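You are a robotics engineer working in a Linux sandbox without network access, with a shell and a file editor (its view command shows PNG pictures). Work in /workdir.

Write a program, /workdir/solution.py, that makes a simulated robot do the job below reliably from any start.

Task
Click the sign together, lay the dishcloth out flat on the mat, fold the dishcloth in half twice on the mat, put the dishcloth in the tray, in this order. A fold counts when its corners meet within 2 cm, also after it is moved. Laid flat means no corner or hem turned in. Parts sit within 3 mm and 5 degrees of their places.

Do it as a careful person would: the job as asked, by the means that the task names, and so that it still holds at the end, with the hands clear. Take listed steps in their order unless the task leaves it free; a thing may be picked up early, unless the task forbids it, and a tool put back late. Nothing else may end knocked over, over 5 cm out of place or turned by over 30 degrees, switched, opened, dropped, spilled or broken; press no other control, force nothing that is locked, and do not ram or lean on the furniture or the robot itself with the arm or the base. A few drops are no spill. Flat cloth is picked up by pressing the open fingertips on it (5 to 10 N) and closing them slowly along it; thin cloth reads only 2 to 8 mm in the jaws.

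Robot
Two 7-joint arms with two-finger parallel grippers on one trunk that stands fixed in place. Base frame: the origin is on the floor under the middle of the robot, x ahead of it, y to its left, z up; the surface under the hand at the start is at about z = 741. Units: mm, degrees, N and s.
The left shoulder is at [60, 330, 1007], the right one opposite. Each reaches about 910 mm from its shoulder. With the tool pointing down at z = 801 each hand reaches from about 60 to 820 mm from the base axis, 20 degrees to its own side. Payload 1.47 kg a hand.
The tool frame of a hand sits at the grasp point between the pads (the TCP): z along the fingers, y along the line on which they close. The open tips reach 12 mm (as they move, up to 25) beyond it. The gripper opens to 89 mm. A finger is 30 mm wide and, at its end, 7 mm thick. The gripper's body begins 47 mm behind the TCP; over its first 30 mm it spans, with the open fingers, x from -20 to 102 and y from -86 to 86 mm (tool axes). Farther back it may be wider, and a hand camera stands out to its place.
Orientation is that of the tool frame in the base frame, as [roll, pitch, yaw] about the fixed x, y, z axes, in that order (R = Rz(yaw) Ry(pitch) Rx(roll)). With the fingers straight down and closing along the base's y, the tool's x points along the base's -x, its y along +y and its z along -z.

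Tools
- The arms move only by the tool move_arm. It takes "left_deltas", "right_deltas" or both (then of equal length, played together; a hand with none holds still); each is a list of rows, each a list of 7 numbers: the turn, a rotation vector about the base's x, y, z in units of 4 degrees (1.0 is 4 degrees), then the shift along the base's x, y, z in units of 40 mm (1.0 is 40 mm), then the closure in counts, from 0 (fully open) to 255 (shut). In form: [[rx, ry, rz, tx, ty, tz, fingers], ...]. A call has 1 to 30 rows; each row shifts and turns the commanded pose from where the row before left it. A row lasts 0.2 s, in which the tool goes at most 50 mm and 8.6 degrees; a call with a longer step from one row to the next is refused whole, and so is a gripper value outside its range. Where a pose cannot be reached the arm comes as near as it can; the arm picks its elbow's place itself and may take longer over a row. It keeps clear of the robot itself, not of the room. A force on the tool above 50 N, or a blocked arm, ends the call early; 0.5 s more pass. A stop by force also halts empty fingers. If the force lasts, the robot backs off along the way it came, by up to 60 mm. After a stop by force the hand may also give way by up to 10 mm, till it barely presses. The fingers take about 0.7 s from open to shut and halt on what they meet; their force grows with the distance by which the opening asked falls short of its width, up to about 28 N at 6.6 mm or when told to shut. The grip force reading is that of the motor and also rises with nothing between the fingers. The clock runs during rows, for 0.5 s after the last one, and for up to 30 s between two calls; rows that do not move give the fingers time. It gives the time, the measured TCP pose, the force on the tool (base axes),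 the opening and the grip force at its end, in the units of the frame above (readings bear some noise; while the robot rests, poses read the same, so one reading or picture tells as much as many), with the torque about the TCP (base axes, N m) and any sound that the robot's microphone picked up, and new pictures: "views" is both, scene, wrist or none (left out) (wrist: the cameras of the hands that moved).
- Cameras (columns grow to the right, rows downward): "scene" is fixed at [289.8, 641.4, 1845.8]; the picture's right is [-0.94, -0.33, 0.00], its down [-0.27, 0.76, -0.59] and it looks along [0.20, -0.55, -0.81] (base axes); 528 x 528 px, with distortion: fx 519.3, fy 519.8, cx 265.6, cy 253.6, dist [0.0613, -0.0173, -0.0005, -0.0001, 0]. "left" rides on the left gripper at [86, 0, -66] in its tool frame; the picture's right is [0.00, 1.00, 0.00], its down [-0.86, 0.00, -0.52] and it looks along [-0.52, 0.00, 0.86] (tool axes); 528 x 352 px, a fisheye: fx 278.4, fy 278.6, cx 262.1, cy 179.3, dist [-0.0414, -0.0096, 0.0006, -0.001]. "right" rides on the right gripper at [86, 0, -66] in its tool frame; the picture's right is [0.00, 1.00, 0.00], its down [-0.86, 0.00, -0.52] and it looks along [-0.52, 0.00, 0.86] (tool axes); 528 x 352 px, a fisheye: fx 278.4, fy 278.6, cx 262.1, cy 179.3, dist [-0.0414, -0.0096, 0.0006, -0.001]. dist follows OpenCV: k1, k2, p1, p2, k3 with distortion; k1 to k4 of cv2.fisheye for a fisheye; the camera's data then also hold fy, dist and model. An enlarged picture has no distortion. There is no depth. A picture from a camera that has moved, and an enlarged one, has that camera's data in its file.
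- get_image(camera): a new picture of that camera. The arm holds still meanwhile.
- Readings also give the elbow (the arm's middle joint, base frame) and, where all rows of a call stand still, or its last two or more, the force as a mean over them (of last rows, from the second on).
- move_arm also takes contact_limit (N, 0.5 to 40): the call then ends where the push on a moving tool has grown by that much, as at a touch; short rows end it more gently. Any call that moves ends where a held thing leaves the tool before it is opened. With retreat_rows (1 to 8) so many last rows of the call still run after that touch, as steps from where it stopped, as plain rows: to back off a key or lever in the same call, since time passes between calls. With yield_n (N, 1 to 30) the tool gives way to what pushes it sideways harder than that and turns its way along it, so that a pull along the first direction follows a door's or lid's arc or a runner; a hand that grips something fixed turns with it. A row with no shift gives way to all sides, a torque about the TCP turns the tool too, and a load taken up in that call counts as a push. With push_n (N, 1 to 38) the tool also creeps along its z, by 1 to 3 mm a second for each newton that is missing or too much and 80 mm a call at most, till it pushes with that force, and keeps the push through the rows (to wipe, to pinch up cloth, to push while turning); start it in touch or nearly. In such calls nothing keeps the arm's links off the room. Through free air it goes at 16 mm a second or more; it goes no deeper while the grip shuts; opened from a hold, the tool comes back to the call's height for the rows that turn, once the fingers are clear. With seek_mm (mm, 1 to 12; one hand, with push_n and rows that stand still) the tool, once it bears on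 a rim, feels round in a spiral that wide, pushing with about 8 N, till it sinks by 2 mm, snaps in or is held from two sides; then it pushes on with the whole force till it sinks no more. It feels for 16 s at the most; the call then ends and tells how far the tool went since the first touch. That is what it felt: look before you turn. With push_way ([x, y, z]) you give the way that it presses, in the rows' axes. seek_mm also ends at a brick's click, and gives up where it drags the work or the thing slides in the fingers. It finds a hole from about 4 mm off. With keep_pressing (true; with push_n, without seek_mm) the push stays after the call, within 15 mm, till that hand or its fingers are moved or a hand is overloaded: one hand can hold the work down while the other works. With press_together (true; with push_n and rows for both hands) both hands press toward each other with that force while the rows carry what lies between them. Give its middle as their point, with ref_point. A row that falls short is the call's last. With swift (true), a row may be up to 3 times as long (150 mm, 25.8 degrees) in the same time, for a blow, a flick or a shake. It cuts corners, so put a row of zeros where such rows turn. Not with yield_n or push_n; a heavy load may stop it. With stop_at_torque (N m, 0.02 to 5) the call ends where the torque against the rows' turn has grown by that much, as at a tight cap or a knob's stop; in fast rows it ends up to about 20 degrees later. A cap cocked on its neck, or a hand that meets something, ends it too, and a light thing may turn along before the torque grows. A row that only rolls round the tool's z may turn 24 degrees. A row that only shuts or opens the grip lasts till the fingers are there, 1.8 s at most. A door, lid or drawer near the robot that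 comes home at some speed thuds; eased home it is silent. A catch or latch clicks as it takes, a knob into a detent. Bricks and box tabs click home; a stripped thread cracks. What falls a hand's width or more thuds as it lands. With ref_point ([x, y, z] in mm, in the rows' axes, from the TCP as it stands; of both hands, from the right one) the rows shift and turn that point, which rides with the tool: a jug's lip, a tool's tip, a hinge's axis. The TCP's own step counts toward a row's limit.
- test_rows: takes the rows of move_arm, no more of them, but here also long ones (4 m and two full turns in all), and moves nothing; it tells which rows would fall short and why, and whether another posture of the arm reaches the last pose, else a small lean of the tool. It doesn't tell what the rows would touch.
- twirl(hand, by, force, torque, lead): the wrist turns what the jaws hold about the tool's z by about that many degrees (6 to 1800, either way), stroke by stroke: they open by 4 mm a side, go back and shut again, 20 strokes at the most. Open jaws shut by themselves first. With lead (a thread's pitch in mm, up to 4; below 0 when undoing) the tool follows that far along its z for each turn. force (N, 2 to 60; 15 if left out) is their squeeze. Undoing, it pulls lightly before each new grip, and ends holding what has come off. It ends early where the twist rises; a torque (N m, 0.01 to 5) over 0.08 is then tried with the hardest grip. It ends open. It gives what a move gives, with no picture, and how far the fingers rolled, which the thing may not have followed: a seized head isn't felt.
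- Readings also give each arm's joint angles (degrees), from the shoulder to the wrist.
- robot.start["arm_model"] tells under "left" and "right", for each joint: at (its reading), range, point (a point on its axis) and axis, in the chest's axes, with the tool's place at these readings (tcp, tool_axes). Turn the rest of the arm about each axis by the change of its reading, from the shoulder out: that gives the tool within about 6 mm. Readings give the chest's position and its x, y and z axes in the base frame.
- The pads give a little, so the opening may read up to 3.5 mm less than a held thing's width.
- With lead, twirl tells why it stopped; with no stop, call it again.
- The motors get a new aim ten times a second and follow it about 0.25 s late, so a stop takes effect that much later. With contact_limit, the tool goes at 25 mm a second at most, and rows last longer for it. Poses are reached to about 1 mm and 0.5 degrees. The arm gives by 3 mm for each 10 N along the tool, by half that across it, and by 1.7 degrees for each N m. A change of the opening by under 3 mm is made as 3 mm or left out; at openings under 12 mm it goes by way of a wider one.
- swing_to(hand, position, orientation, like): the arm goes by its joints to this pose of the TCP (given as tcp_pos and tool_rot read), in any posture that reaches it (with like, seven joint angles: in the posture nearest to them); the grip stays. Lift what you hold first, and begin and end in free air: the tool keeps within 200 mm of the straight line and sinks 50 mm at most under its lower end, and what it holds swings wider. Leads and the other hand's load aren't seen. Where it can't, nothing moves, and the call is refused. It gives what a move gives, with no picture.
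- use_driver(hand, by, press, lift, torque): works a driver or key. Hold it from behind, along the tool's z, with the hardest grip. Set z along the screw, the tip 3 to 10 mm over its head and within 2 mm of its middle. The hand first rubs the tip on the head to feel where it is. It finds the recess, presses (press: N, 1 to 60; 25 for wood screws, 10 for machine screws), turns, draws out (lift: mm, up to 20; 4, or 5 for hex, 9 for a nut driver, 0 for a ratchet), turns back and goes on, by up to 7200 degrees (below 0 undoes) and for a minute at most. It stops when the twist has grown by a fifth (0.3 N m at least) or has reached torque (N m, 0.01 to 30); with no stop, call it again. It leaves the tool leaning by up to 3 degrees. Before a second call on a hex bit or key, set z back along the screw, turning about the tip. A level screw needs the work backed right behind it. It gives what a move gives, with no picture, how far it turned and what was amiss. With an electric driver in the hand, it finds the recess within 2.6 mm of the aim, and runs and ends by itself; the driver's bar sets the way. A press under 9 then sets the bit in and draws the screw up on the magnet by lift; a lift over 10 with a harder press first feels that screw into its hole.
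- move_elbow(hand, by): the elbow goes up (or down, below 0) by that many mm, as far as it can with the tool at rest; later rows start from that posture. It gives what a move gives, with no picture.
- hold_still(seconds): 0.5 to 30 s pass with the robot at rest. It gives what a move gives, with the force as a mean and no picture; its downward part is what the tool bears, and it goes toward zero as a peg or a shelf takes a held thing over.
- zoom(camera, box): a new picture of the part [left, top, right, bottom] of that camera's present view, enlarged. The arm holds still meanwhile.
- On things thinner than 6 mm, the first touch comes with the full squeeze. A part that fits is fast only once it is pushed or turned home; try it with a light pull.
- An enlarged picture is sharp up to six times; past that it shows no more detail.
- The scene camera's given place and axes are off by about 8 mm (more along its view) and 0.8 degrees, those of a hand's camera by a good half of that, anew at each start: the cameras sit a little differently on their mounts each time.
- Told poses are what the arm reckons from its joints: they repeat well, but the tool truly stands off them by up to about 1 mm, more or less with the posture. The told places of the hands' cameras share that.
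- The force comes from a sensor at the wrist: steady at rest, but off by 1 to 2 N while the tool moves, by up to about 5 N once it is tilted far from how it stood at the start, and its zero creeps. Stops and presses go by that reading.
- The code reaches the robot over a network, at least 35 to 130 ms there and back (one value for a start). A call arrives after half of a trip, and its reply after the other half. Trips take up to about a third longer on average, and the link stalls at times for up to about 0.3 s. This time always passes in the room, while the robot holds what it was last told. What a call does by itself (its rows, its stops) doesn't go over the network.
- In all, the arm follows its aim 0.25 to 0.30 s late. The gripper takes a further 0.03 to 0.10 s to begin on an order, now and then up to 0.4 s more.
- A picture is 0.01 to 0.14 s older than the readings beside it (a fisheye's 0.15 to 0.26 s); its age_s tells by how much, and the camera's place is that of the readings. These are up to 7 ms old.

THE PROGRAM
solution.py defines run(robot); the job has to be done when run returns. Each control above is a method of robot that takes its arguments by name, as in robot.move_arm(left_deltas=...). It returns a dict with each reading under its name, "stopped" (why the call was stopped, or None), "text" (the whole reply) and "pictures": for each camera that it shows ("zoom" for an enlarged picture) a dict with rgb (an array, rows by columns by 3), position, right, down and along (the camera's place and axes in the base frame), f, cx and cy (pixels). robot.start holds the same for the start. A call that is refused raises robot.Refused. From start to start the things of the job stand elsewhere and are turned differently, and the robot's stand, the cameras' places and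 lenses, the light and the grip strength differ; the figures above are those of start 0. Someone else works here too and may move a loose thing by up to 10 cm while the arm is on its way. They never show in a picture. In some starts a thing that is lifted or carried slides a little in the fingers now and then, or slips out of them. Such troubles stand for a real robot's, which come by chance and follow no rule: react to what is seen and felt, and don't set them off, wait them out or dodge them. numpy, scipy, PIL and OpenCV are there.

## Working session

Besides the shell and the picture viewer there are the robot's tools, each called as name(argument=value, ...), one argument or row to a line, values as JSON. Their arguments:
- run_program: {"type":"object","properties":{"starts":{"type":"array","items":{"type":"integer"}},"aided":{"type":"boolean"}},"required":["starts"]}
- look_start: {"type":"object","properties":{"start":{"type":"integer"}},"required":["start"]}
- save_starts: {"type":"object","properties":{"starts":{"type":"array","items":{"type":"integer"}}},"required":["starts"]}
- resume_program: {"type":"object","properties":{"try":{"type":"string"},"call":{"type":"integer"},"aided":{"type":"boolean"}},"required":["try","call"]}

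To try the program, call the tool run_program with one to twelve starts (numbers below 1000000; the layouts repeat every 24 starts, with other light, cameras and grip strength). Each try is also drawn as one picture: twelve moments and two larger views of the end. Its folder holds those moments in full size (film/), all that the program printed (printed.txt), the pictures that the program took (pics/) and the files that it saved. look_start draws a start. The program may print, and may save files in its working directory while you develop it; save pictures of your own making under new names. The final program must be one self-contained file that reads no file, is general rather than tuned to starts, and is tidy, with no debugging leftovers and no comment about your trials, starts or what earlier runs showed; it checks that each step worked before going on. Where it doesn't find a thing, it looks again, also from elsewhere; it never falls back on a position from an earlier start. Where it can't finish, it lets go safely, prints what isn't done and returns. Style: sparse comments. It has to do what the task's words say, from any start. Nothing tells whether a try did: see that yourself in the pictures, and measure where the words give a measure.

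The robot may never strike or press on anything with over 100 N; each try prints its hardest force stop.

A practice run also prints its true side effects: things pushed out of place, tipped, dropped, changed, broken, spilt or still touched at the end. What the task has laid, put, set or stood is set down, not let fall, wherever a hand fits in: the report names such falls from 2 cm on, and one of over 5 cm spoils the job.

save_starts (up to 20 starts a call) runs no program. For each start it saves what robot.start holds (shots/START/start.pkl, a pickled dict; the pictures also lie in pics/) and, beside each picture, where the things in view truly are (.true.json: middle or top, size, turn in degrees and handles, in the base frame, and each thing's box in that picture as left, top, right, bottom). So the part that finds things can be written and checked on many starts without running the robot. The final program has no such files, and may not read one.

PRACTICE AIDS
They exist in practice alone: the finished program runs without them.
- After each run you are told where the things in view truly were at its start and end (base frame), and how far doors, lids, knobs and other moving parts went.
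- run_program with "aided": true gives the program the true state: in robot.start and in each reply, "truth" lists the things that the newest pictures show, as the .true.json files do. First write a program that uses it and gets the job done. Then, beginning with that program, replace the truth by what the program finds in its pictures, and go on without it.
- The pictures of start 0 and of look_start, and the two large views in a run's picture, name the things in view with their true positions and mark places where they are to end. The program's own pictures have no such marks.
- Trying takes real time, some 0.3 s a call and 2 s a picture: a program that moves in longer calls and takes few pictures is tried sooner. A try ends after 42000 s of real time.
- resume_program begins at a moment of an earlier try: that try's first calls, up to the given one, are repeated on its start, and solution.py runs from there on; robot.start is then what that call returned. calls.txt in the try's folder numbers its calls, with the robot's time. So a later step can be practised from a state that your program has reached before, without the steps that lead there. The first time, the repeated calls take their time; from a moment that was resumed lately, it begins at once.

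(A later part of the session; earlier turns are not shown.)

```bash
cd /workdir; cat src/g_sign.py
```

```text
# ---------------------------------------------------------------- handling the parts

SEATS = ((Post, Foot, (32, 0, 14)), (Post, Foot, (-32, 0, 14)), (Frame, Foot, (0, 0, 74)),
         (Card, Frame, (0, 0, 17)), (Clip, Card, (0, 0, 50)))


def locate(rig, kind):
    """A loose part of this kind; the table is searched again, and from under the cloth, if none is known."""
    for shift in (0, 60, -60, None):
        for part in sorted(rig.all(kind), key=lambda part: part.fumbled):
            if not part.host:
                if part.confirmed or inspect(rig, part):
                    if part.touches_cloth and kind is not Card:
                        uncover(rig)
                    if part.confirmed or inspect(rig, part):
                        return part
                rig.parts.remove(part)
        if shift is None:
            raise Hopeless(f"the {kind.__name__.lower()} was not found")
        if shift == 60 or not (shift or rig.dropped):
            uncover(rig)
        rig.doubted = []
        take_stock(rig, list(look_over(rig, shift)), [kind])


def pick(hand, part, grip):
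    p, R = compose(part.pose, grip.take)
    part.confirmed, part.fumbled = False, part.fumbled + 1
    hand.other.park()
    hand.grip(opening_for(grip.width))
    hand.go(p + Z * HOVER, R)
    if settle_on(hand.rig, part, [hand.eye.zoom(part.centre, 130)], 4) < max(0.3, 0.82 - 0.2 * part.fumbled):
        raise Failed(f"the {part.name} has been moved")
    p, R = compose(part.pose, grip.take)
    hand.move(p + Z * 35, R, rest=1)
    hand.play(hand.line(p, step=5), contact_limit=5)
    if hand.p[2] < p[2] + 3:
        hand.grip(0)
    if not -4.5 < hand.width - grip.width < 2.5 or hand.width < 0.3:
        hand.grip(opening_for(grip.width))
        hand.move(hand.aim_p + Z * HOVER)
        part.missed += 1
        raise Failed(f"the {part.name} was not gripped")
    R = hand.R @ grip.hold[1].T
    part.place(hand.p - R @ grip.hold[0], R, holder=hand)
    hand.held, hand.squeezed = part, float(hand.width)
    hand.move(hand.aim_p + Z * 18, step=4)
    hand.move(hand.aim_p + Z * (HOVER - 18), step=12)


def still_held(hand):
    if hand.width < hand.squeezed - min(2, hand.squeezed / 2):
        part, hand.held, hand.rig.dropped = hand.held, None, True
        part.place(at(part.p, TABLE), turn(Z, hand.outward(part.p) + 90))
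        raise Failed(f"the {part.name} slipped out of the fingers")


def tool_for(hand, pose):
    """The pose of the tool that brings the held part to this pose."""
    p, R = hand.held.local
    return pose[0] - pose[1] @ R.T @ p, pose[1] @ R.T


def let_go(hand, pose, host=None):
    hand.grip(opening_for(hand.squeezed))
    part, hand.held = hand.held, None
    part.place(*pose, host=host)
    top = max(piece[:, 2].max() for piece in part.pieces())
    hand.move(at(hand.aim_p, max(hand.aim_p[2] + HOVER, top + 40)), step=12)


def set_down(hand, pose):
    p, R = tool_for(hand, pose)
    hand.go(p + Z * HOVER, R)
    still_held(hand)
    hand.move(p + Z * 14)
    hand.play(hand.line(p - Z * 3, step=3), contact_limit=2.5)
    let_go(hand, pose)


def watch(hand, point):
    """Brings the other camera to look at the point along this hand's closing line; returns the cameras that see it."""
    watcher = hand.other
    watcher.grip(89)
    spots = watcher.eye.vantages(point, watcher.outward(point) + np.arange(-60, 61, 20), (50, 65, 78), (270, 340), 8)
    arm = hand.body(hand.q[None], hand.width)[0]
    arm = arm[arm[:, 3] > 10]

    def drawback(spot):
        camera = spot[0] + spot[1] @ watcher.eye.place
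        line = np.linspace(camera, point, 12)[:-1, None]
        gap = (norm(line - arm[:, :3]) - arm[:, 3]).min()
        return (spot[3] + 12 * (1 - abs(unit(point - camera) @ hand.R[:, 1])) + max(0, 30 - gap) / 4
                + max(0, 45 - watcher.room(spot[2][None], 89)[0]) / 4)

    for spot in sorted(spots, key=drawback)[:3]:
        try:
            watcher.go(*spot[:3])
            return [hand.eye, watcher.eye]
        except Failed:
            continue
    return [hand.eye]


def find_in_fingers(hand, views):
    """Measures the held part, which may have slid or turned between the pads."""
    part, (p, R), fits = hand.held, hand.held.pose, []
    for slid, twist in itertools.product((0, 8, 16), (0, 10, -10)):
        spin = turn(hand.R[:, 1], twist)
        part.place(hand.p + spin @ (p - hand.p) - Z * slid, spin @ R, hand)
        fits.append((measure(hand.rig, part, views, (4, 0.5, 4), (0.3, 4, 0.3), axes=hand.R) + 0.08 * (not fits), part.pose))
        if fits[0][0] > 0.93:
            break
    support, pose = max(fits, key=lambda way: way[0])
    part.place(*(pose if support > 0.45 else (p, R)), hand)
    if support <= 0.45:
        raise Failed(f"the {part.name} is not seen in the fingers")


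def sight_in(hand, eyes, foot, host):
    """Measures the held part and the sign with both cameras; along the sign the watching one alone compares the two."""
    rig, part = hand.rig, hand.held
    near = [eye.zoom(part.centre, 140) for eye in eyes]
    find_in_fingers(hand, near)
    whole = [eye.zoom((foot.centre + host.centre) / 2, 170 + host.p[2] - TABLE) for eye in eyes]
    if settle_on(rig, foot, whole, 6) < (0.35 if foot.confirmed else 0.5):
        raise Failed("the foot has been moved")
    if host is not foot:
        measure(rig, host, [eye.zoom(host.centre, 140) for eye in eyes], (0, 0.7, 0.7), (0.7, 0.3, 0.5), (3, 2, 1, 0.6), host.R)
    if type(part) in (Card, Clip):
        for thing, views in ((part, near), (foot, whole)):
            measure(rig, thing, views[-1:], (2, 0, 0), (0, 0, 0), (3, 2, 1, 0.6), foot.R)


def click_in(hand, foot, host, seat):
    """Fits the held part into its seat, which is given in the host's frame."""
    part = hand.held
    p, R = tool_for(hand, compose(host.pose, seat))
    hand.other.park()
    hand.go(p + Z * HOVER, R)
    still_held(hand)
    eyes = watch(hand, (part.centre + compose(host.pose, seat)[0]) / 2)
    sight_in(hand, eyes, foot, host)
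    pose = compose(host.pose, seat)
    p, R = tool_for(hand, pose)
    for along, across in ((0, 0), (0, 1), (0, -1), (1.3, 0), (-1.3, 0), (0, 2), (0, -2)):
        hand.home_in(p + host.R @ (along, across, 0) + Z * (part.travel + 5), R)
        zero = hand.force
        hand.play(hand.line(hand.aim_p - Z * (part.travel + 6), step=2), contact_limit=3)
        dbg(part.name, along, across, 'left', hand.p - p, hand.force)  #dbg
        if hand.p[2] > p[2] + part.resists:
            bear_down(hand, zero, 6, p[2])
            dbg('  pushed', hand.p - p, hand.force)  #dbg
        if hand.p[2] < p[2] + part.resists:
            break
    else:
        raise Failed(f"the {part.name} does not go in")
    home = bear_down(hand, zero, part.takes, p[2] - 5)
    let_go(hand, pose, host)
    if not home:
        press_home(hand.rig, part)


def bear_down(hand, zero, limit, lowest):
    """Pushes straight down till a click is heard or the limit is reached, then eases off; tells whether it got so far.

    Under load the arm gives outward and pitches, which would jam the part; each step takes that back.
    """
    p, R, aim_R, home = hand.p, hand.R, hand.aim_R, False
    way = -Z - 0.27 * heading(hand.outward(p))
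    for _ in range(20):
        sideways = at(0.3 * (hand.force - zero) + (p - hand.p) * (0.3 if hand.held else 1), 0)
        step = (hand.aim_p + min(3.5, limit / 3) * way + sideways, R @ hand.R.T @ hand.aim_R, None)
        stopped = hand.play([step, (None, None, None)])
        dbg2('     ', (hand.p - p).round(1), (hand.force - zero).round(1), stopped or '', 'snap' if 'snap' in hand.rig.reading['text'] else '')  #dbg
        home = "snap" in hand.rig.reading["text"] or (hand.force - zero)[2] > limit
        if home or stopped or hand.p[2] < lowest:
            break
    hand.play(hand.line(hand.p, aim_R, rows=4))
    return home


def press_home(rig, part):
    """Presses on the part from above with the shut fingertips, or with their lower edge where the tool has to lean."""
    top, lift, ways = part.p + part.R[:, 2] * part.crown, Z * (part.height - part.crown + 30), []
    tilts = np.repeat((0, 15, 30), 4)
    tools = np.array([tool(bearing(part.R[:, 0]) + spin, tilt) for spin, tilt in zip(itertools.cycle((0, 90, 180, 270)), tilts)])
    places = top - tools[:, :, 2] * tip(0) + tools[:, :, 0] * 14 * (tilts > 0)[:, None]
    for hand in rig.hands:
        q, strain = hand.chain.postures(places, tools)
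        strain = np.maximum(strain, hand.chain.solve(places + lift, tools, q, relax=0)[1])
        cost = strain + tilts / 5 + 100 * (hand.room(q, 0, [other for other in rig.parts if other.host], alone=True) < 5)
        cost += 50 * (part.crown < part.height) * (np.abs(tools[:, :, 0] @ part.R[:, 0]) > 0.5) * (tilts > 0)
        ways.append((cost.min(), hand, places[cost.argmin()], tools[cost.argmin()]))
    _, hand, p, R = min(ways, key=lambda way: way[0])
    hand.other.park()
    hand.grip(0)
    hand.go(p + lift, R)
    hand.home_in(p + Z * 14, R)
    zero = hand.force
    hand.play(hand.line(hand.aim_p - Z * 17, step=3), contact_limit=3)
    dbg('press left', hand.p - p, hand.side, round(np.degrees(np.arccos(-R[2, 2]))))  #dbg
    home = bear_down(hand, zero, 38, p[2] - 6)
    hand.move(p + lift)
    return home


def proudness(rig, part):
    """How far a fitted part stands above its seat; None if it is not seen there."""
    foot = rig.all(Foot)[0]
    seat, place = part.local, foot.local
    hands = sorted(rig.hands, key=lambda hand: norm(part.p - hand.chain.shoulder))
    for hand in hands:
        spots = hand.eye.vantages(part.centre, hand.outward(part.p) + np.arange(-40, 41, 20), (50, 65), (260,), alone=True)
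        for spot in sorted(spots, key=lambda spot: spot[3] + 6 * abs(spot[1][:, 0] @ foot.R[:, 0]) - 4 * spot[1][2, 2])[:1]:
            hand.other.park()
            hand.grip(89)
            hand.go(*spot[:3])
            views = [hand.eye.zoom((part.centre + foot.centre) / 2, 150 + part.p[2] - TABLE)]
            rig.parts.remove(part)
            settle_on(rig, foot, views, 4)
            rig.parts.append(part)
            support = measure(rig, part, views, (1.5, 0.5, 5), (0.5, 1.5, 0.5), axes=part.R)
            proud, part.local, foot.local = part.local[0][2] - seat[0][2], seat, place
            dbg('check', part.name, round(support, 2), round(proud, 1))  #dbg
            if support > 0.5:
                return proud
    return None


def back_off(rig):
    """Takes both hands up and away from whatever they are close to."""
    for hand in rig.hands:
        hand.aim_p, hand.aim_R = hand.p, hand.R
        if hand.held is None and hand.opening < 20:
            hand.grip(45)
        if hand.room(hand.q[None], hand.width, alone=True)[0] < 25:
            hand.play(hand.line(hand.p + Z * 60, step=12))


def free_spot(rig):
    spots = np.array([rig.mat[0] + (dx, dy, 0) for dx in (0, -70, 60) for dy in (-40, -130, 40)])
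    return spots[np.minimum(rig.clearance(np.c_[spots, np.zeros(len(spots))][:, None], floor=False), 130).argmax()]


def make_sure(rig, part):
    """Looks at a fitted part and presses it home if it stands proud."""
    for _ in range(3):
        proud = proudness(rig, part)
        if proud is None:
            rig.parts.remove(part)
            rig.dropped = True
            raise Failed(f"the {part.name} is not in its place")
        if proud < 2:
            return
        press_home(rig, part)
    raise Hopeless(f"the {part.name} does not go home")


def mount(rig, kind, host, place):
    """Gets one part into its place on the host, picking up from wherever a failed attempt has left off."""
    foot, seat, troubles = rig.all(Foot)[0], (np.array(place, float), np.eye(3)), 0
    foot.confirmed = False
    for _ in range(14):
        hand = next((hand for hand in rig.hands if hand.held), None)
        fitted = [part for part in rig.all(kind) if part.host and norm(part.local[0] - place) < 10]
        try:
            if fitted:
                return make_sure(rig, fitted[0])
            if hand:
                still_held(hand)
                if not inspect(rig, foot):
                    raise Failed("the foot was not found")
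                if troubles % 2 == 0 and hand.held.rests(foot.p):
                    put_aside(hand)
                    continue
            else:
                part = locate(rig, kind)
                way = part.missed < 2 and plan(rig, part, compose(host.pose, seat), free_spot(rig))
                if not way:
                    part.confirmed, part.missed = False, 0
                    stance = way_out(rig, part, free_spot(rig))
                    dbg('DRAG', part.name, stance.hand.side, stance.cost, fmt(part.centre), fmt(stance.track[-1][0] - stance.track[0][0]), fmt(stance.track[0][1] * 100))  #dbg
                    slide([stance], 10)
                    part.place(part.p + stance.track[-1][0] - stance.track[0][0], part.R)
                    continue
                hand, grip, pose, final = way
                dbg('PLAN', part.name, hand.side, final)  #dbg
                pick(hand, part, grip)
                if not final:
                    set_down(hand, pose)
                    continue
                seat = seat[0], host.R.T @ pose[1]
            click_in(hand, foot, host, seat)
        except Failed as why:
            print(f"Trying again: {why}.")
            troubles += 1
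            back_off(rig)
    raise Hopeless(f"the {kind.__name__.lower()} could not be fitted")


def put_aside(hand):
    """Sets the held part down on the mat in the way that suits the arm best."""
    part = hand.held
    rests = part.rests(free_spot(hand.rig)) or Part.rests(part, free_spot(hand.rig))
    rests += [(p, R @ turn(Z, spin)) for p, R in rests for spin in part.spins if type(part) is Post]
    hold = (-part.local[1].T @ part.local[0], part.local[1].T)
    hand.held = None
    cost = effort(hand, [Grip(hold, hold, hand.squeezed, True, 0)], rests, part)[0]
    hand.held = part
    if not np.isfinite(cost.min()):
        raise Failed(f"the {part.name} cannot be set down")
    hand.other.park()
    set_down(hand, rests[cost.argmin()])


def build_sign(rig):
    for kind, host, place in SEATS:
        mount(rig, kind, next(part for part in rig.all(host) if host is Foot or part.host), place)
```

```bash
cd /workdir; cat src/h_cloth.py src/i_fold.py
```

```text
# ---------------------------------------------------------------- seeing the cloth

OPEN, HALF, QUARTER = (400, 282), (400, 141), (200, 141)
CORNERS = np.array([(-1, -1), (1, -1), (1, 1), (-1, 1)])


class Cloth:
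    """The cloth's outline as a rectangle of the given size; x runs along it, to the left or away from the robot."""

    def __init__(self, chart, size):
        fabric, ground = chart.layer("cloth", MAT + 1), sum(chart.layer(shade, MAT + 1) for shade in ("mat", "table", "tray"))
        ground = np.minimum(ground, 1)
        mask = largest(grown(grown(grown(fabric > 0.5, 3), -8), 5))
        self.size, self.area = np.array(size, float), mask.sum() * CELL ** 2
        self.match, self.p, self.yaw = chart.slab(np.float32(mask) - ground, size, range(-44, 136, 4))
        fall = np.dstack(np.gradient(cv2.GaussianBlur(np.float32(mask), (0, 0), 1.5)))
        rim = mask & ~grown(mask, -CELL) & grown(ground > 0.5, 8)
        self.rim = (chart.grid[rim] - unit(fall[rim] + 1e-9) * CELL / 2 - self.p[:2]) @ self.R[:2, :2]
        self.corners = np.array([self.point(self.corner(signs)) for signs in CORNERS])

    R = property(lambda self: turn(Z, self.yaw))

    @property
    def warp(self):
        """How far the worst corner lies from that of a true rectangle."""
        ideal, seen = (CORNERS * self.size / 2) @ (1, 1j), (self.corners - self.corners.mean(0)) @ (1, 1j, 0)
        return np.abs(seen - ideal * np.exp(1j * np.angle(np.vdot(ideal, seen)))).max()

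    def is_neat(self, match=0.88):
        return self.match > match and 0.9 < self.area / self.size.prod() < 1.15

    def point(self, local):
        return at(self.p + self.R[:, :2] @ local, MAT)

    def edge(self, axis, sign, place, reach=40):
        """Where the outline crosses this axis on this side, at a place along the other axis."""
        across, along = self.rim[:, axis], self.rim[:, 1 - axis]
        near = ((np.abs(across - sign * self.size[axis] / 2) < 25) & (np.abs(along - place) < reach)
                & (np.abs(along) < self.size[1 - axis] / 2 - 14))
        if near.sum() < 8:
            return sign * self.size[axis] / 2
        return least_squares(lambda v: v[0] + v[1] * (along[near] - place) - across[near],
                             (np.median(across[near]), 0), loss="soft_l1").x[0]

    def corner(self, signs):
        return np.array([self.edge(axis, signs[axis], signs[1 - axis] * self.size[1 - axis] / 2, 90) for axis in (0, 1)])


def look_down(hand, place):
    """A list with a wide picture of this place from above; it is empty if the hand cannot get there."""
    spots = hand.eye.vantages(place, (0, hand.outward(place)), (31, 40, 50), (400,), 12)
    hand.grip(89)
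    for spot in sorted(spots, key=lambda spot: spot[3] + 10 * spot[1][2, 2] + 4 * abs(spot[1][1, 0]))[:2]:
        with contextlib.suppress(Failed):
            hand.go(*spot[:3])
            return [hand.eye.wide()]
    return []


def bare_chart(rig, views, leftmost=np.inf):
    if not views:
        raise Failed("no camera can be brought over the cloth")
    chart = Chart(views, rig.low - 12, np.minimum(rig.high, (np.inf, leftmost)))
    mask_known(rig, chart)
    return chart


def see_cloth(rig, centre, size):
    """Measures the cloth in a picture by each hand."""
    views = []
    for hand in rig.hands:
        hand.other.park()
        views += look_down(hand, centre + Y * hand.sign * size[0] / 5)
    return Cloth(bare_chart(rig, views), size)


# ---------------------------------------------------------------- laying the cloth out

Stance = collections.namedtuple("Stance", "cost hand track posture bodies")


def stances(hand, tracks, opening, drawbacks=0, marks=7, ignore=()):
    """Those tracks of poses that the arm can follow, the easiest first."""
    marks = np.linspace(0, len(tracks[0]) - 1, marks).astype(int)
    p, R = (np.array([[track[i][k] for track in tracks] for i in marks]) for k in (0, 1))
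    first, worst = hand.chain.postures(p[0] + Z * 60, R[0])
    q, bodies = first, []
    for pose in zip(p, R):
        q, strain = hand.chain.solve(*pose, q, relax=6)
        worst = np.maximum(worst, strain)
        bodies.append(hand.body(q, opening))
    bodies = np.stack(bodies, 1)
    gap = hand.rig.clearance(bodies, ignore, floor=False).min(1)
    cost = worst + np.maximum(0, 25 - gap) / 3 + drawbacks
    return [Stance(cost[i], hand, tracks[i], first[i], bodies[i]) for i in cost.argsort() if worst[i] < 15 and gap[i] > 4]


def easiest(choices):
    if not choices:
        raise Failed("the hand cannot reach the cloth")
    return min(choices, key=lambda stance: stance.cost)


def best_pair(lefts, rights, apart=45):
    """The easiest two stances in which the arms keep apart."""
    for pair in sorted(itertools.product(lefts, rights), key=lambda pair: pair[0].cost + pair[1].cost)[:1500]:
        a, b = (stance.bodies[:, stance.bodies[0, :, 3] > 10] for stance in pair)
        if (norm(a[:, :, None, :3] - b[:, None, :, :3]) - a[:, :, None, 3] - b[:, None, :, 3]).min() > apart:
            return pair
    raise Failed("the hands cannot reach the cloth")


def together(hands, tracks, **options):
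    """Plays the tracks to their ends; cloth that merely brushes past open fingers is no reason to stop."""
    rig = hands[0].rig
    while tracks[0]:
        stopped = rig.play(dict(zip(hands, tracks)), **options)
        if stopped and ("left the tool" not in stopped or all(track[0][2] is None and hand.opening == 0
                                                              for hand, track in zip(hands, tracks))):
            raise Failed(stopped)
        tracks = [track[rig.rows_played:] for track in tracks]


def approach(chosen, opening):
    """Brings the hands to just above the beginnings of their tracks."""
    hands = [stance.hand for stance in chosen]
    order = sorted(chosen, key=lambda stance: stance.hand.sign * stance.track[0][0][1])
    order[0].hand.other.park()
    for stance in order:
        stance.hand.grip(opening)
        stance.hand.go(stance.track[0][0] + Z * 60, stance.track[0][1], stance.posture)
    together(hands, [[(stance.track[0][0] + Z * z, None, None) for z in (40, 22, 10, 5, 5)] for stance in chosen])
    return hands


def rise(hands):
    together(hands, [[(hand.aim_p + Z * z, None, None) for z in (8, 20, 40, 65, 90)] for hand in hands])


def pressings(hand, way, places):
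    """Stances for pressing on one of these places of the cloth (along, across, drawback) as it goes its way."""
    tracks, drawbacks = [], []
    for (along, across, drawback), spin, tilt in itertools.product(places, range(0, 360, 45), (0, 22)):
        tips = [at(pose, MAT) + turn(Z, pose[2]) @ (along, across, 0) for pose in way]
        tools = [tool(pose[2] + spin, tilt) for pose in way]
        if min(p[0] for p in tips) > hand.rig.low[0] + 36:
            tracks.append([(p - R[:, 2] * tip(45) + Z * 15 * sin(tilt), R) for p, R in zip(tips, tools)])
            drawbacks.append(drawback + tilt / 3)
    return stances(hand, tracks, 45, np.array(drawbacks)) if tracks else []


def slide(chosen, opening=45):
    """Draws what lies under the fingertips along."""
    hands = approach(chosen, opening)
    press = dict(push_n=6, push_way=[0, 0, -1])
    together(hands, [[(None, None, None)] * 5 for _ in hands], **press)
    together(hands, [[(at(p, stance.hand.aim_p[2]), R, None) for p, R in stance.track] for stance in chosen], **press)
    rise(hands)


def uncover(rig):
    """Draws the cloth back from the parts, as far as it can hang over the table's edge without sliding off."""
    if rig.uncovered:
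        return
    cloth = see_cloth(rig, rig.mat[0] + Y * 350, OPEN)
    report(rig, cloth, 'cover')  #dbg
    far = (cloth.corners[1] + cloth.corners[2]) / 2
    pull = min(85, far[0] - rig.low[0] - 250)
    if pull > 20 and abs(cloth.yaw) < 40:
        way = np.linspace(at(cloth.p, cloth.yaw), at(cloth.p - X * pull, cloth.yaw), 8)
        choices = []
        for hand in rig.hands:
            sides = hand.sign * np.array([105, 75, 45])
            alongs = (rig.low[0] + 42 + pull - cloth.p[0] + sides * sin(cloth.yaw)) / cos(cloth.yaw)
            choices.append(pressings(hand, way, list(zip(alongs, sides, (0, 2, 5)))))
        slide(best_pair(*choices))
    rig.uncovered = True
    for part in rig.parts:
        part.confirmed &= norm(part.p - far) > 220


def way_round(cloth, centre, yaw):
    """Poses (x, y, yaw) that swing the cloth round its far corner, which first draws back from what stands behind."""
    corner = np.array([200, -141, 0])
    start, end = cloth.p + cloth.R @ corner, centre + turn(Z, yaw) @ corner
    way = []
    for t in np.linspace(0, 1, 2 + int((7 * abs(yaw - cloth.yaw) + norm(end - start)) / 18)):
        shares = (min(1, 2.5 * t), t * t, 0) if start[0] > end[0] else (min(1, 2.5 * t), t, 0)
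        now = cloth.yaw + (yaw - cloth.yaw) * t
        way.append(at(start + (end - start) * shares - turn(Z, now) @ corner, now))
    return way


def swing_round(rig, cloth, centre, yaw):
    way = way_round(cloth, centre, yaw)
    pair = best_pair(pressings(rig.left, way, [(160, -105, 0), (125, -105, 3), (160, -60, 3), (165, -10, 6)]),
                     pressings(rig.right, way, [(along, -105, along / 15 + 11) for along in range(-135, 70, 20)]))
    dbg('slide', [(float(s.cost.round(1)), fmt((s.track[0][0] - cloth.p) @ cloth.R)) for s in pair])  #dbg
    slide(pair)


def square_up(rig, cloth, centre, yaw):
    """Draws the two corners of one long edge to their places, which pulls the rest straight."""
    R = turn(Z, yaw)
    misses = CORNERS * OPEN / 2 - ((cloth.corners - centre) @ R)[:, :2]
    pair = max(((1, 0), (2, 3)), key=lambda pair: sum(norm(misses[i]) + misses[i, 1] * CORNERS[i, 1] for i in pair))
    choices = []
    for hand, i in zip(rig.hands, pair):
        begin = cloth.corners[i] - R[:, :2] @ (CORNERS[i] * 36)
        end = begin + R[:, :2] @ (misses[i] + CORNERS[i] * (2, 0))
        choices.append(pressings(hand, np.linspace(at(begin, yaw), at(end, yaw), 8), [(0, 0, 0)]))
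    dbg('square', pair, fmt(misses))  #dbg
    slide(best_pair(*choices))


def lay_out(rig, place):
    centre, yaw = rig.mat
    hem = centre + np.linspace((-141, -200, 10), (141, -200, 10), 9)
    goal = centre + Y * np.clip(35 - rig.fixtures["tray"][0].distance(hem).min(), 0, 14)
    for warp in (6, 6, 6, 7, 8, 10, 12):
        cloth = see_cloth(rig, place, OPEN)
        report(rig, cloth, 'open')  #dbg
        on_mat = (np.abs((cloth.corners - centre) @ turn(Z, yaw))[:, :2] < (160, 226)).all()
        if on_mat and cloth.warp < warp:
            return cloth
        if norm(cloth.p - goal) > 45 or abs(cloth.yaw - yaw - 90) > 12:
            swing_round(rig, cloth, goal, yaw + 90)
        else:
            square_up(rig, cloth, goal, yaw + 90)
        place = centre
    raise Hopeless("the cloth could not be laid out on the mat")


# ---------------------------------------------------------------- folding

DOWN = [0, 0, -1]
END_BITE, SPINE_BITE = 44, 30


def ease(n):
    return (1 - cos(180 * ramp(n))) / 2


@contextlib.contextmanager
def hollow_tray(rig):
    """Lets the tray count by its sloping walls alone."""
    tray = rig.fixtures["tray"][0]
    rig.fixtures["tray"] = [Box(tray.centre + tray.R[:, axis] * sign * (tray.half[axis] - inset), tray.R @ turn((Y, -X)[axis], sign * lean),
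                                np.where(np.arange(3) == axis, 6, (*(2 * tray.half[:2]), 64 / cos(lean))))
                            for axis, inset, lean in ((0, 33, 45), (1, 22, 32)) for sign in (1, -1)]
    try:
        yield tray
    finally:
        rig.fixtures["tray"] = [tray]


def strip_place(rig):
    """Place and direction for the first fold: in easy reach, pointing at the tray, and so far from it that a hand gets at its end."""
    first = rig.mat[0] + X * np.clip(CFG['px'] - rig.mat[0][0], -30, 30)
    yaw = np.clip(bearing(first - X * 22 - tray_goal(rig.fixtures["tray"][0], first)), 90 - CFG['al'], 90 + CFG['al'])
    places = first + np.outer(range(0, 91, 5), Y)
    shapes = rig.right.shape(places - heading(yaw) * 188 + Z * tip(52), np.tile(tool(yaw - 90), (len(places), 1, 1)), 52)
    with hollow_tray(rig):
        return places[np.minimum(rig.clearance(shapes, floor=False), 12).argmax()], yaw


def tray_goal(tray, p):
    """The point on the tray's long axis, near its middle, that is best reached from p."""
    return tray.centre + tray.R[:, 0] * np.clip((p - tray.centre) @ tray.R[:, 0], -CFG['gx'], CFG['gx'])


def fold_track(p, R, middle, goal, way, twist, hang=151):
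    """Lifts the cloth till it hangs and lays it down, dragging the hem at first so that it trails."""
    lay = polyline([(-hang - 30, hang), (-hang - 15, hang - 20), (60 - hang, hang - 50), (-3, 11), (-2, 10)], 16)
    top = goal - way * (hang + 30)
    centres = ([(middle + Z * hang * t, 0) for t in (0, *ramp(12))]
               + [(middle + (top - middle) * t + Z * hang, t) for t in (*ease(14), 1, 1, 1)]
               + [(goal + way * d + Z * z, 1) for d, z in (*lay, (0, 7))])
    return [(centre + turn(Z, twist * t) @ (p - middle), turn(Z, twist * t) @ R) for centre, t in centres]


def bear_on(hands, push):
    """Presses the open fingertips down and rolls each tool till both its fingers bear alike."""
    idle = [(hand.force, hand.torque) for hand in hands]
    tools = [hand.aim_R for hand in hands]
    for rows in (8, 5, 5, 5, 5):
        together(hands, [[(None, R, None)] * rows for R in tools], push_n=push, push_way=DOWN)
        axes, levers = [np.cross(R[:, 1], Z) for R in tools], []
        for hand, (force, torque), axis in zip(hands, idle, axes):
            load = hand.force - force
            levers.append((1000 * (hand.torque - torque) @ axis - tip(hand.opening) * load @ hand.R[:, 1]) / max(load[2], 3))
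        dbg2('level', np.round(levers))  #dbg
        if np.abs(levers).max() < 4:
            break
        tools = [turn(axis, np.clip(lever, -35, 35) * push / 260) @ R for axis, lever, R in zip(axes, levers, tools)]


def pinch(hands, opening):
    together(hands, [[(None, None, None)] * 3] * len(hands))
    bear_on(hands, 8)
    closing = [(None, None, opening * (1 - t)) for t in ramp(10)] + [(None, None, 0)] * 2
    together(hands, [closing] * len(hands), push_n=8, push_way=DOWN)
    dbg2('pinch', [float(hand.width) for hand in hands])  #dbg
    if min(hand.width for hand in hands) < 1.2:
        together(hands, [[(hand.aim_p + Z * 6, None, w) for w in (20, 40, 50, 50)] for hand in hands])
        rise(hands)
        raise Failed("the cloth was not pinched")


def fold_lengthwise(rig, cloth, place, yaw):
    """Pinches both ends of the middle line, lifts the cloth till it hangs double and lays it down toward the robot."""
    ends = (cloth.corners[1] + cloth.corners[2]) / 2, (cloth.corners[0] + cloth.corners[3]) / 2
    middle, along = (ends[0] + ends[1]) / 2, unit(ends[0] - ends[1])
    way, choices = heading(yaw + 90), []
    for hand, end in zip(rig.hands, ends):
        p = end - along * hand.sign * 22 + Z * tip(50)
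        tracks = [fold_track(p, tool(bearing(along) + spin), middle, place + way * 70, way, yaw - bearing(along)) for spin in (0, 180)]
        choices.append(stances(hand, tracks, 50, marks=12))
    pair = best_pair(*choices)
    hands = approach(pair, 50)
    pinch(hands, 50)
    together(hands, [[(p, R, None) for p, R in stance.track[1:]] for stance in pair])
    dbg2('held', [float(h.width) for h in hands])  #dbg
    together(hands, [[(hand.aim_p + way * w / 2, None, w) for w in (10, 20, 30, 40, 50, 50)] for hand in hands])
    rise(hands)


def scoop(stance, outward, bite, thickness):
    """Takes all layers at an edge: one finger holds them down while the other, bearing on the mat, sweeps them up."""
    hand, opening, R, axis = stance.hand, bite + 8, stance.track[0][1], np.cross(outward, Z)
    roll, push = np.degrees(thickness / (opening + 7)), 11
    approach([stance], opening)
    hand.play(hand.line(R=turn(axis, -roll) @ R) + [(None, None, None)] * 3)
    force, torque = hand.force, hand.torque
    for _ in range(5):
        together([hand], [[(None, turn(axis, -roll) @ R, None)] * 6], push_n=push)
        load = hand.force - force
        miss = 0.08 * (opening + 7) - (1000 * (hand.torque - torque) @ axis - tip(opening) * load @ outward) / max(load[2], 3)
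        dbg2('miss %.1f roll %.2f' % (miss, roll), hand.p, load)  #dbg
        if abs(miss) < 4:
            break
        roll += np.clip(miss, -20, 20) * push / 220
    start = hand.aim_p
    sweep = [(start - outward * opening / 2 * t, turn(axis, -roll - 2.2 * t) @ R, opening * (1 - t)) for t in ramp(10)]
    if CFG['film'] and thickness>3:  #dbg
        snap=lambda: hand.eye.zoom(hand.p+hand.R[:,2]*15,75); snap()  #dbg
        for part in (sweep[:3],sweep[3:6]): together([hand],[part+[(None,None,None)]],push_n=push); snap()  #dbg
        sweep=[sweep[8][:2]+(0,),sweep[9]]  #dbg
    together([hand], [sweep + [(None, None, 0)] * 6], push_n=push)
    if CFG['film'] and thickness>3: snap()  #dbg
    low = hand.aim_p
    w = float(hand.width)  #dbg
    together([hand], [hand.line(low + Z * 30 - outward * 3, R, step=8) + [(None, None, None)] * 2])
    dbg('scoop', w, float(hand.width))  #dbg
    if CFG['film'] and thickness>3: snap()  #dbg
    if hand.width < 0.78 * thickness:
        together([hand], [hand.line(low + Z * 10, step=8) + [(low + Z * 10 + outward * w / 2, None, w) for w in range(14, 85, 14)]])
        rise([hand])
        raise Failed("not all layers of the cloth were taken")


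def flip_track(p, R, along, goal, pull):
    """Draws the scooped end back and carries it over; there one finger stays put while the end unrolls, then brushes over it."""
    lifted = p + along * (END_BITE / 2 + 7) + Z * 30
    begin = lifted - along * (pull + min(21, 3 * pull))
    end = goal - along * (pull + END_BITE + CFG['d1']) + Z * (16 + tip(0))
    drag = [lifted + (begin - lifted) * t for t in ease(8)]
    arc = [begin + (end - begin) * s + Z * 120 * sin(180 * t) for s, t in zip(ease(28), ramp(28))]
    release = [end + along * w / 2 for w in (12, 20, 30, 40, 50, 60, 70, 70)]
    brush = [end + along * (35 + d) - Z * z for d, z in polyline([(0, 0), (10, 16 - CFG['zb']), (42, 16 - CFG['zb']), (54, 0)], 9)]
    return [(q, R) for q in (p, *drag, *arc, *release, *brush)]


def fold_across(rig, strip):
    """Scoops up the right end and turns it over onto the other; returns where the cloth then lies."""
    along, ends = strip.R[:, 0], []
    for end in (-1, 1):
        across = strip.edge(1, 1, end * 165) - 70
        ends.append(strip.point((strip.edge(0, end, across, 25), across)))
    p = ends[0] + along * (END_BITE / 2 - 4) + Z * (tip(END_BITE + 8) + 2)
    pull = np.clip((ends[1] - rig.mat[0]) @ along - 205, CFG['pull'], 70)
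    goal = ends[1] + strip.R[:, 1] * (0.05 * pull - CFG['sh'])
    with hollow_tray(rig):
        tracks = [flip_track(p, tool(bearing(along) + spin), along, goal, pull) for spin in (90, -90)]
        stance = easiest([stance for hand in rig.hands for stance in stances(hand, tracks, END_BITE + 8, marks=16)])
    scoop(stance, -along, END_BITE, 2.2)
    rows = [(p, R, w) for (p, R), w in zip(stance.track[1:], [None] * 36 + [12, 20, 30, 40, 50, 60] + [70] * 20)]
    for phase in (rows[:22], rows[22:36], rows[36:44], rows[44:]):
        together([stance.hand], [phase])
        QUIETLY(laid, rig, {22: 'top %.0f' % pull, 14: 'down', 8: 'open'}.get(len(phase), 'brushed'), np.cross(Z, along), along)  #dbg
    rise([stance.hand])
    return ends[1] - along * (100 + pull)


# ---------------------------------------------------------------- putting the cloth away

def see_tray(rig):
    """Places the tray afresh and returns a chart of it."""
    rig.left.park()
    tray = rig.fixtures["tray"][0]
    views = [view for d in (-70, 70) for view in look_down(rig.right, at(tray.centre, TABLE) + tray.R[:, 0] * d)]
    views = views or look_down(rig.right, at(tray.centre, TABLE) + (-60, 90, 0))
    if not views:
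        raise Failed("no camera can be brought over the tray")
    find_tray(rig, Chart(views))
    centre = rig.fixtures["tray"][0].centre
    return Chart(views, centre - (210, 130, 0), centre + (210, 130, 0))


def ways_over(tray, p, outward):
    """Tracks that draw the cloth by its spine over the tray's rim and lay it on the floor behind."""
    across = tray.R[:, 1]
    goal = tray_goal(tray, p)
    ahead, length = unit(at(goal - p, 0)), norm(at(goal - p, 0))
    rim = length - 137 / abs(ahead @ across)
    way = polyline([(0, 30), (max(5, rim - 130), 35), (max(10, rim - 50), CFG['H']), (rim + 110, CFG['H']), (length + CFG['dx'], 24)], CFG['v'])
    for spin, lean in itertools.product((90, -90), (36, 28, 20, 12)):
        R, axis, twist = tool(bearing(outward) + spin), np.cross(Z, ahead), wrap(bearing(ahead) - bearing(outward))
        track = []
        for i, (s, z) in enumerate(way):
            t = min(1, (i + 1) * CFG['v'] / 120)
            now = turn(axis, lean * t) @ turn(Z, twist * t) @ R
            track.append((at(p, MAT) + ahead * s + Z * z - now[:, 2] * tip(0), now))
        parted = track[-1][0] + turn(axis, lean) @ -ahead * 14
        leaving = [(parted + ahead * 35 * t + Z * 60 * t * t, now) for t in ramp(8)]
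        yield [(p, R), *track, *leaving], (45 - lean) / 3


def put_away(rig, quarter, bite):
    """Scoops up the spine, which lies toward the tray, and draws the cloth in."""
    hand, outward = rig.right, -quarter.R[:, 0]
    p = quarter.point((quarter.edge(0, -1, CFG['so'], 25), CFG['so'])) - outward * (bite / 2 - 4) + Z * (tip(bite + 8) + 2)
    with hollow_tray(rig) as tray:
        tracks, drawbacks = zip(*ways_over(tray, p - outward * (bite / 2 + 7) + Z * 30, outward))
        stance = easiest(stances(hand, [[(p, track[0][1]), *track] for track in tracks], 34, np.array(drawbacks), 24))
    dbg2('way', stance.cost.round(1), stance.track[-1][1][:, 2], 'heading %.0f' % bearing(stance.track[-9][0] - p))  #dbg
    scoop(stance, outward, bite, 3.4)
    rows = [(p, R, None) for p, R in stance.track[2:]]
    laid(rig, 's', np.cross(outward, Z), -outward)  #dbg
    together([hand], [rows[:-8]])
    QUIETLY(laid, rig, 'c', np.cross(outward, Z), -outward)  #dbg
    up = hand.aim_R[:, 1] * np.sign(hand.aim_R[2, 1])
    together([hand], [[(hand.aim_p + up * (w - 6) / 2, None, w) for w in (14, 22, 34, 34)] + rows[-8:]])
    rise([hand])
    hand.move(at(tray.centre, 960), tool(bearing(hand.aim_R[:, 0])))
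```

```bash
cd /workdir; cat src/dbg.py; cat dev/e70.py; cat lg.sh; ls runs | tail -40; cat runs/134_start120/printed.txt | tail -30
```

```text
# ======== development only
import pickle, time
np.set_printoptions(precision=2, suppress=True, linewidth=200)
LOG = []; CAP=1300; VERBOSE=False
_call = Rig.call
def _logged(self, control, **a):
    if len(LOG)>CAP: raise Hopeless("call cap")
    r = _call(self, control, **a); LOG.append(r); return r
Rig.call = _logged
def show(h, tag=''):
    r = h.rig.reading; s = h.side
    extra = ' / '.join(l for l in r['text'].split('\n') if l and not l.startswith(('left_', 'right_', 'chest', 'time', 'left joints', 'right joints')))
    print(tag, '#%d' % len(LOG), 't', r['time'], s[0], r[s + '_tcp_pos'], r[s + '_tool_rot'], 'F', r[s + '_ft_force'], 'T', r[s + '_wrist_torque'], 'w', r[s + '_gripper_width'], 'q', np.round(r[s + '_joint angles']).astype(int).tolist(), extra)
def truth(rig, name, say=True):
    for r in LOG[::-1] + [rig.robot.start]:
        t = [t for t in r.get('truth') or [] if t['name'] == name]
        if t:
            if say: print('  T', name, [(k.get('centre', k.get('top')), k.get('yaw'), k.get('tilt'), k.get('foot_top_z')) for k in t])
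            return t
def dzoom(h, P, size):
    p, R = h.p, h.R
    Q = np.array([[0, 1, 0], [-.8567, 0, -.5158], [-.5158, 0, .8567]]) @ (R.T @ (P - p) - [86, 0, -66])
    r = np.hypot(Q[0], Q[1]) + 1e-9; th = np.arctan2(r, Q[2]); d = th * (1 - .0414 * th ** 2)
    u = 278 * d * Q[:2] / r + [264, 176]; hw = min(174, size / 2 / norm(Q) * 278); u = np.clip(u, hw, [528 - hw, 352 - hw])
    return h.rig.call('zoom', camera=h.side, box=[int(u[0] - hw), int(u[1] - hw), int(u[0] + hw), int(u[1] + hw)])['pictures']['zoom']
def dlook(P, yaw, elev, dist):
    R = tool(yaw, 90 - elev + 31)
    return np.array(P) - R @ [-.5158, 0, .8567] * dist - R @ [86, 0, -66], R
def nextcfg():
    import fcntl; lock=open('/workdir/dev/lock','w'); fcntl.flock(lock,fcntl.LOCK_EX)
    L = open('/workdir/dev/cfgs.txt').read().strip().split('\n'); open('/workdir/dev/cfgs.txt', 'w').write('\n'.join(L[1:]) + '\n'); print('CFG', L[0]); return eval('dict(%s)' % L[0])
def true_part(t):
    cls={'sign foot':Foot,'sign post':Post,'card frame':Frame,'offer card':Card,'header clip':Clip}[t['name']]
    R=turn(Z,t['yaw'])
    if cls is Post and t['tilt']>45: R=R@turn(Y,90)
    if cls is Card: R=R@turn(X,-t['tilt'])
    q=cls(np.zeros(3),R); q.place(np.array(t['centre'],float)-R[:,2]*q.height/2,R)
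    if cls in (Foot,Frame) and q.p[2]<745: q.place(at(q.p,TABLE),R)
    return q
def true_scene(rig,T):
    M=np.array(T['mat'][0]['top']); F=at(M+[225,100,0],740)
    rig.parts=[Foot(F,turn(Z,-90))]+[true_part(t) for n in ('sign post','card frame','offer card','header clip') for t in T[n]]
    c=T['offer card'][0]; rig.fixtures['block']=[Box(at(np.array(c['centre'])-heading(c['yaw']+90)*1.5,TABLE+10),turn(Z,c['yaw']),(76,28,20))]
    t=T['show tray'][0]; rig.fixtures['tray']=[Box(at(t['top'],771),turn(Z,t['yaw']),(275,407,63))]
    t=T['leaflet'][0] if 'leaflet' in T else dict(centre=F+[185,30,0],yaw=-90)
    c=np.array(t['centre'],float); R=turn(Z,t['yaw'])
    rig.fixtures['leaflet']=[Box(at(c,873)+R@[0,s*46,0],R@turn(X,s*19),(420,10,282)) for s in (1,-1)]
    return M
_measure=measure; SHOTS=[]; KEEP=False; MUTE=None
def measure(rig,part,views,*a,**k):
    p0,R0=part.centre,part.R; before=part.pose; s=_measure(rig,part,views,*a,**k)
    if KEEP: pickle.dump(dict(name=part.name,before=before,after=part.pose,held=bool(part.holder),a=a,k=k,screens=[(b.centre,b.R,b.half*2) for b in screens(rig,part)],views=[({**v.picture,'rgb':cv2.imencode('.png',v.picture['rgb'])[1]},v.p,v.R,v.width,v.mount) for v in views]),open('m%03d.pkl'%len(SHOTS),'wb'))
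    if MUTE is not None: MUTE.append(s)
    else: (dbg if s<.62 or norm(part.centre-p0)>3.5 else dbg2)('  meas m%d'%len(SHOTS),part.name,'sup %.2f'%s,part.centre.round(1),'d',(part.centre-p0).round(1),turn_between(R0,part.R).round(1))
    for v in views:
        im=(255*(v.rgb/255)**.7).astype(np.uint8); pts=np.vstack([outline(v,placed(m.look()[0],*m.pose),screens(rig,m),2)[0] for m in rig.parts if m.stands_on(part)])
        for u in v.project(pts): cv2.circle(im,tuple((u*8).round().astype(int).tolist()),11,(0,255,0),-1,shift=3)
        cv2.putText(im,'%d %s %.2f'%(len(LOG),part.name,s),(5,30),0,1,(255,0,255),2); cv2.imwrite('m%03d.jpg'%len(SHOTS),im[...,::-1]); SHOTS.append(0)
    return s
def all_truth(rig):
    T={}
    for r in [rig.robot.start]+LOG:
        for t in r.get('truth') or []: T.setdefault(t['name'],{})[tuple(np.round(np.array(t.get('centre',t.get('top')))/30)) if 'post' in t['name'] else 0]=t
    return {k:list(v.values()) for k,v in T.items()}

def dbg2(*a): print('#%d'%len(LOG),*a,file=open('log.txt','a'))
def dbg(*a): dbg2(*a); QUIET or print('#%d'%len(LOG),*a)
QUIET=True
def _failed(self,*a):
    import traceback; dbg2('FAILED',*a,'<',' '.join(f.name for f in traceback.extract_stack()[-2:-7:-1])); Exception.__init__(self,*a)
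Failed.__init__=_failed
_rec=recognise
def recognise(rig,part,eye):
    global MUTE
    MUTE=[]; ok=_rec(rig,part,eye); (dbg2 if ok else dbg)(' rec m%d'%len(SHOTS),part.name,ok,np.round(MUTE,2),part.centre.round()); MUTE=None
    return ok
def corners_true(rig,fresh=False):
    if fresh: rig.call('get_image',camera='scene')
    t=truth(rig,'dishcloth',False)
    return np.array(t[0]['own_corners'])[ORDER or [0,1,2,3]] if t else np.zeros((4,3))
def spread(C): return max(norm(a-c) for a in C for c in C)
def fmt(a): return str(np.round(a).astype(int).tolist()).replace(' ','')
ORDER=[]
def report(rig,cloth,tag):
    C=corners_true(rig,True); M=rig.mat[0]; head='%s m%.2f a%.2f yaw %.0f'%(tag,cloth.match,cloth.area/cloth.size.prod(),cloth.yaw)
    if not C.any(): return dbg(head)
    dbg2(tag,fmt(C-M))
    if tag in ('open','cover'):
        C0=np.array(truth(rig,'dishcloth',False)[0]['own_corners']); ORDER[:]=[int(((C0-C0.mean(0))@d).argmax()) for d in ((-1,-1,0),(-1,1,0),(1,1,0),(1,-1,0))]
        err=max(min(norm(c[:2]-k[:2]) for k in cloth.corners) for c in C)
        return dbg(head,'at',fmt((cloth.p-M)[:2]),'warp %.0f err %.0f'%(cloth.warp,err))
    v=cloth.R[:,0]*np.sign(cloth.R[1,0]); u=np.cross(v,Z)*CFG['way']
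    if tag=='strip': return dbg(head,'B-T left,right',fmt((C[0]-C[1])@np.array([u,v]).T),fmt((C[3]-C[2])@np.array([u,v]).T))
    dbg(head,fmt((C[[0,2,3]]-C[1])@np.array([u,v,Z]).T),'SPREAD %.0f'%spread(C))
def hung(rig,tag,u):
    C=corners_true(rig,True); w=[float(h.width) for h in rig.hands if h.opening==0]
    if not C.any(): return dbg(tag,w)
    if spread(C)>200: return dbg(tag,fmt((C[0]-C[1])@np.array([u,-Z]).T),fmt((C[3]-C[2])@np.array([u,-Z]).T),w)
    u=u*np.sign((truth(rig,'dishcloth',False)[0]['centre']-C.mean(0))@u); dbg(tag,fmt((C[[0,2,3]]-C[1])@np.array([u,-Z]).T),'S%.0f'%spread(C),w)
def recall(robot):
    p=[t for t in robot.start['truth'] if t['name']=='dishcloth'][0]['centre']
    for n in range(24):
        for f in __import__('glob').glob('/workdir/shots/%d/pics/*.true.json'%n):
            j=__import__('json').load(open(f)); j=j if isinstance(j,list) else next(v for v in j.values() if isinstance(v,list))
            if any(t['name']=='dishcloth' and norm(np.subtract(t['centre'],p))<2.5 for t in j):
                rig=restore(robot,sorted(__import__('glob').glob('/workdir/states/%d.pkl'%(72+n)))[0]); fake_sign(rig); rig.layout=72+n; return rig
def keep(rig,name='state.pkl'):
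    pickle.dump(dict(mat=rig.mat,low=rig.low,high=rig.high,fixtures={k:[(b.centre,b.R,b.half*2) for b in v] for k,v in rig.fixtures.items()},parts=[(q.name,q.pose) for q in rig.parts],mounts=[h.eye.mount for h in rig.hands]),open(name,'wb'))
def restore(robot,path):
    st=pickle.load(open(path,'rb')); rig=Rig(robot); rig.mat,rig.low,rig.high=st['mat'],st['low'],st['high']
    rig.fixtures={k:[Box(*b) for b in v] for k,v in st['fixtures'].items()}
    rig.parts=[{'foot':Foot,'post':Post,'frame':Frame,'card':Card,'clip':Clip}[n](*pose) for n,pose in st['parts']]
    for h,m in zip(rig.hands,st['mounts']): h.eye.mount,h.eye.calibrated=m,True
    return rig
def fake_sign(rig):
    f=rig.all(Foot)[0]; rig.fixtures['sign']=[Box(f.p+Z*85,f.R,(96,22,170))]
CFG=dict(film=0,bite=25,sh=3,zb=7,d1=21,pull=0,way=-1,H=85,dx=62,gx=65,px=530,al=12,v=12,so=10)
def peek(rig,tag,zoom=None):
    C=corners_true(rig,True); dbg(tag,fmt(C-rig.mat[0]),'spread %.0f'%spread(C) if spread(C)<100 else '')
    return C
def shot(rig,tag):
    if not CFG['pics']: return
    peek(rig,tag); pic=LOG[-1]['pictures']['scene']; v=View(pic,Z,np.eye(3),0); u=v.project(at(rig.mat[0],800)); u=np.clip(u,110,418)
    rig.call('zoom',camera='scene',box=[int(k) for k in (*(u-110),*(u+110))])
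def trace(rig,tag,way,second):
    if second or not CFG['trace']: return
    C=corners_true(rig,True); a,b=rig.left.p,rig.right.p; u=unit(at(a-b,0)); d=(C-(a+b)/2)@u
    dbg2(tag,'hem %.1f'%d.mean(),fmt(d)); CFG.setdefault('hems',[]).append(round(d.mean(),1))
def scene_box(rig,P,hw):
    pic=[r for r in LOG if 'scene' in (r.get('pictures') or {})][-1]['pictures']['scene']; u=np.clip(View(pic,Z,np.eye(3),0).project(P),hw,528-hw)
    return [int(k) for k in (*(u-hw),*(u+hw))]
def laid(rig,tag,u,v):
    C=corners_true(rig,True)
    if not C.any(): return dbg(tag)
    dbg(tag,fmt((C[[0,2,3]]-C[1])@np.array([u,v,Z]).T),'y%.0f'%(C[1]-rig.mat[0])[1])
def QUIETLY(f,*a):
    global QUIET
    q,QUIET=QUIET,True; f(*a); QUIET=q
def sign_report(rig):
    T=rig.call('get_image',camera='scene').get('truth') or []
    f=[t for t in T if t['name']=='sign foot']
    if f: dbg('SIGN',*[t['name'].split()[-1]+fmt(np.subtract(t['centre'],at(f[0]['centre'],0))) for t in T if t['name'] in ('sign post','card frame','offer card','header clip')])

#!/bin/bash
# lg.sh rundir from to
awk -v a=$2 -v b=$3 '{n=substr($1,2)+0} n>=a&&n<=b' runs/$1/log.txt | grep -v "^#[0-9]*       *\[" | grep -v "near cloth" | sed 's/the commanded pose is now the measured one//; s/  */ /g' | cut -c1-${4:-150}
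134_start122
134_start123
134_start124
134_start125
134_start126
134_start127
134_start128
134_start129
134_start130
134_start131
135_start72
135_start74
135_start75
135_start76
135_start77
135_start78
135_start79
135_start80
135_start82
135_start86
135_start90
135_start91
136_start72
136_start74
136_start75
136_start76
136_start78
136_start79
136_start83
136_start87
136_start89
136_start90
136_start91
136_start94
137_start72
137_start75
137_start76
137_start82
137_start90
137_start94
Trying again: the right arm was stopped: stopped (right hand): the held thing left the tool; the commanded pose is now the measured one.
Trying again: the post slipped out of the fingers.
Trying again: the right hand did not arrive: stopped in row 3 (right hand): the held thing left the tool; the commanded pose is now the measured one.
Trying again: the post slipped out of the fingers.
Trying again: the foot has been moved.
Trying again: the right hand did not arrive: out of reach.
Trying again: the foot was not found.
Trying again: the foot was not found.
Trying again: the foot was not found.
Trying again: the foot was not found.
Trying again: the foot was not found.
Trying again: the foot was not found.
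Stopped: the post could not be fitted.
Not done: clicking the sign together; laying the cloth out; folding the cloth; putting the cloth in the tray.
```

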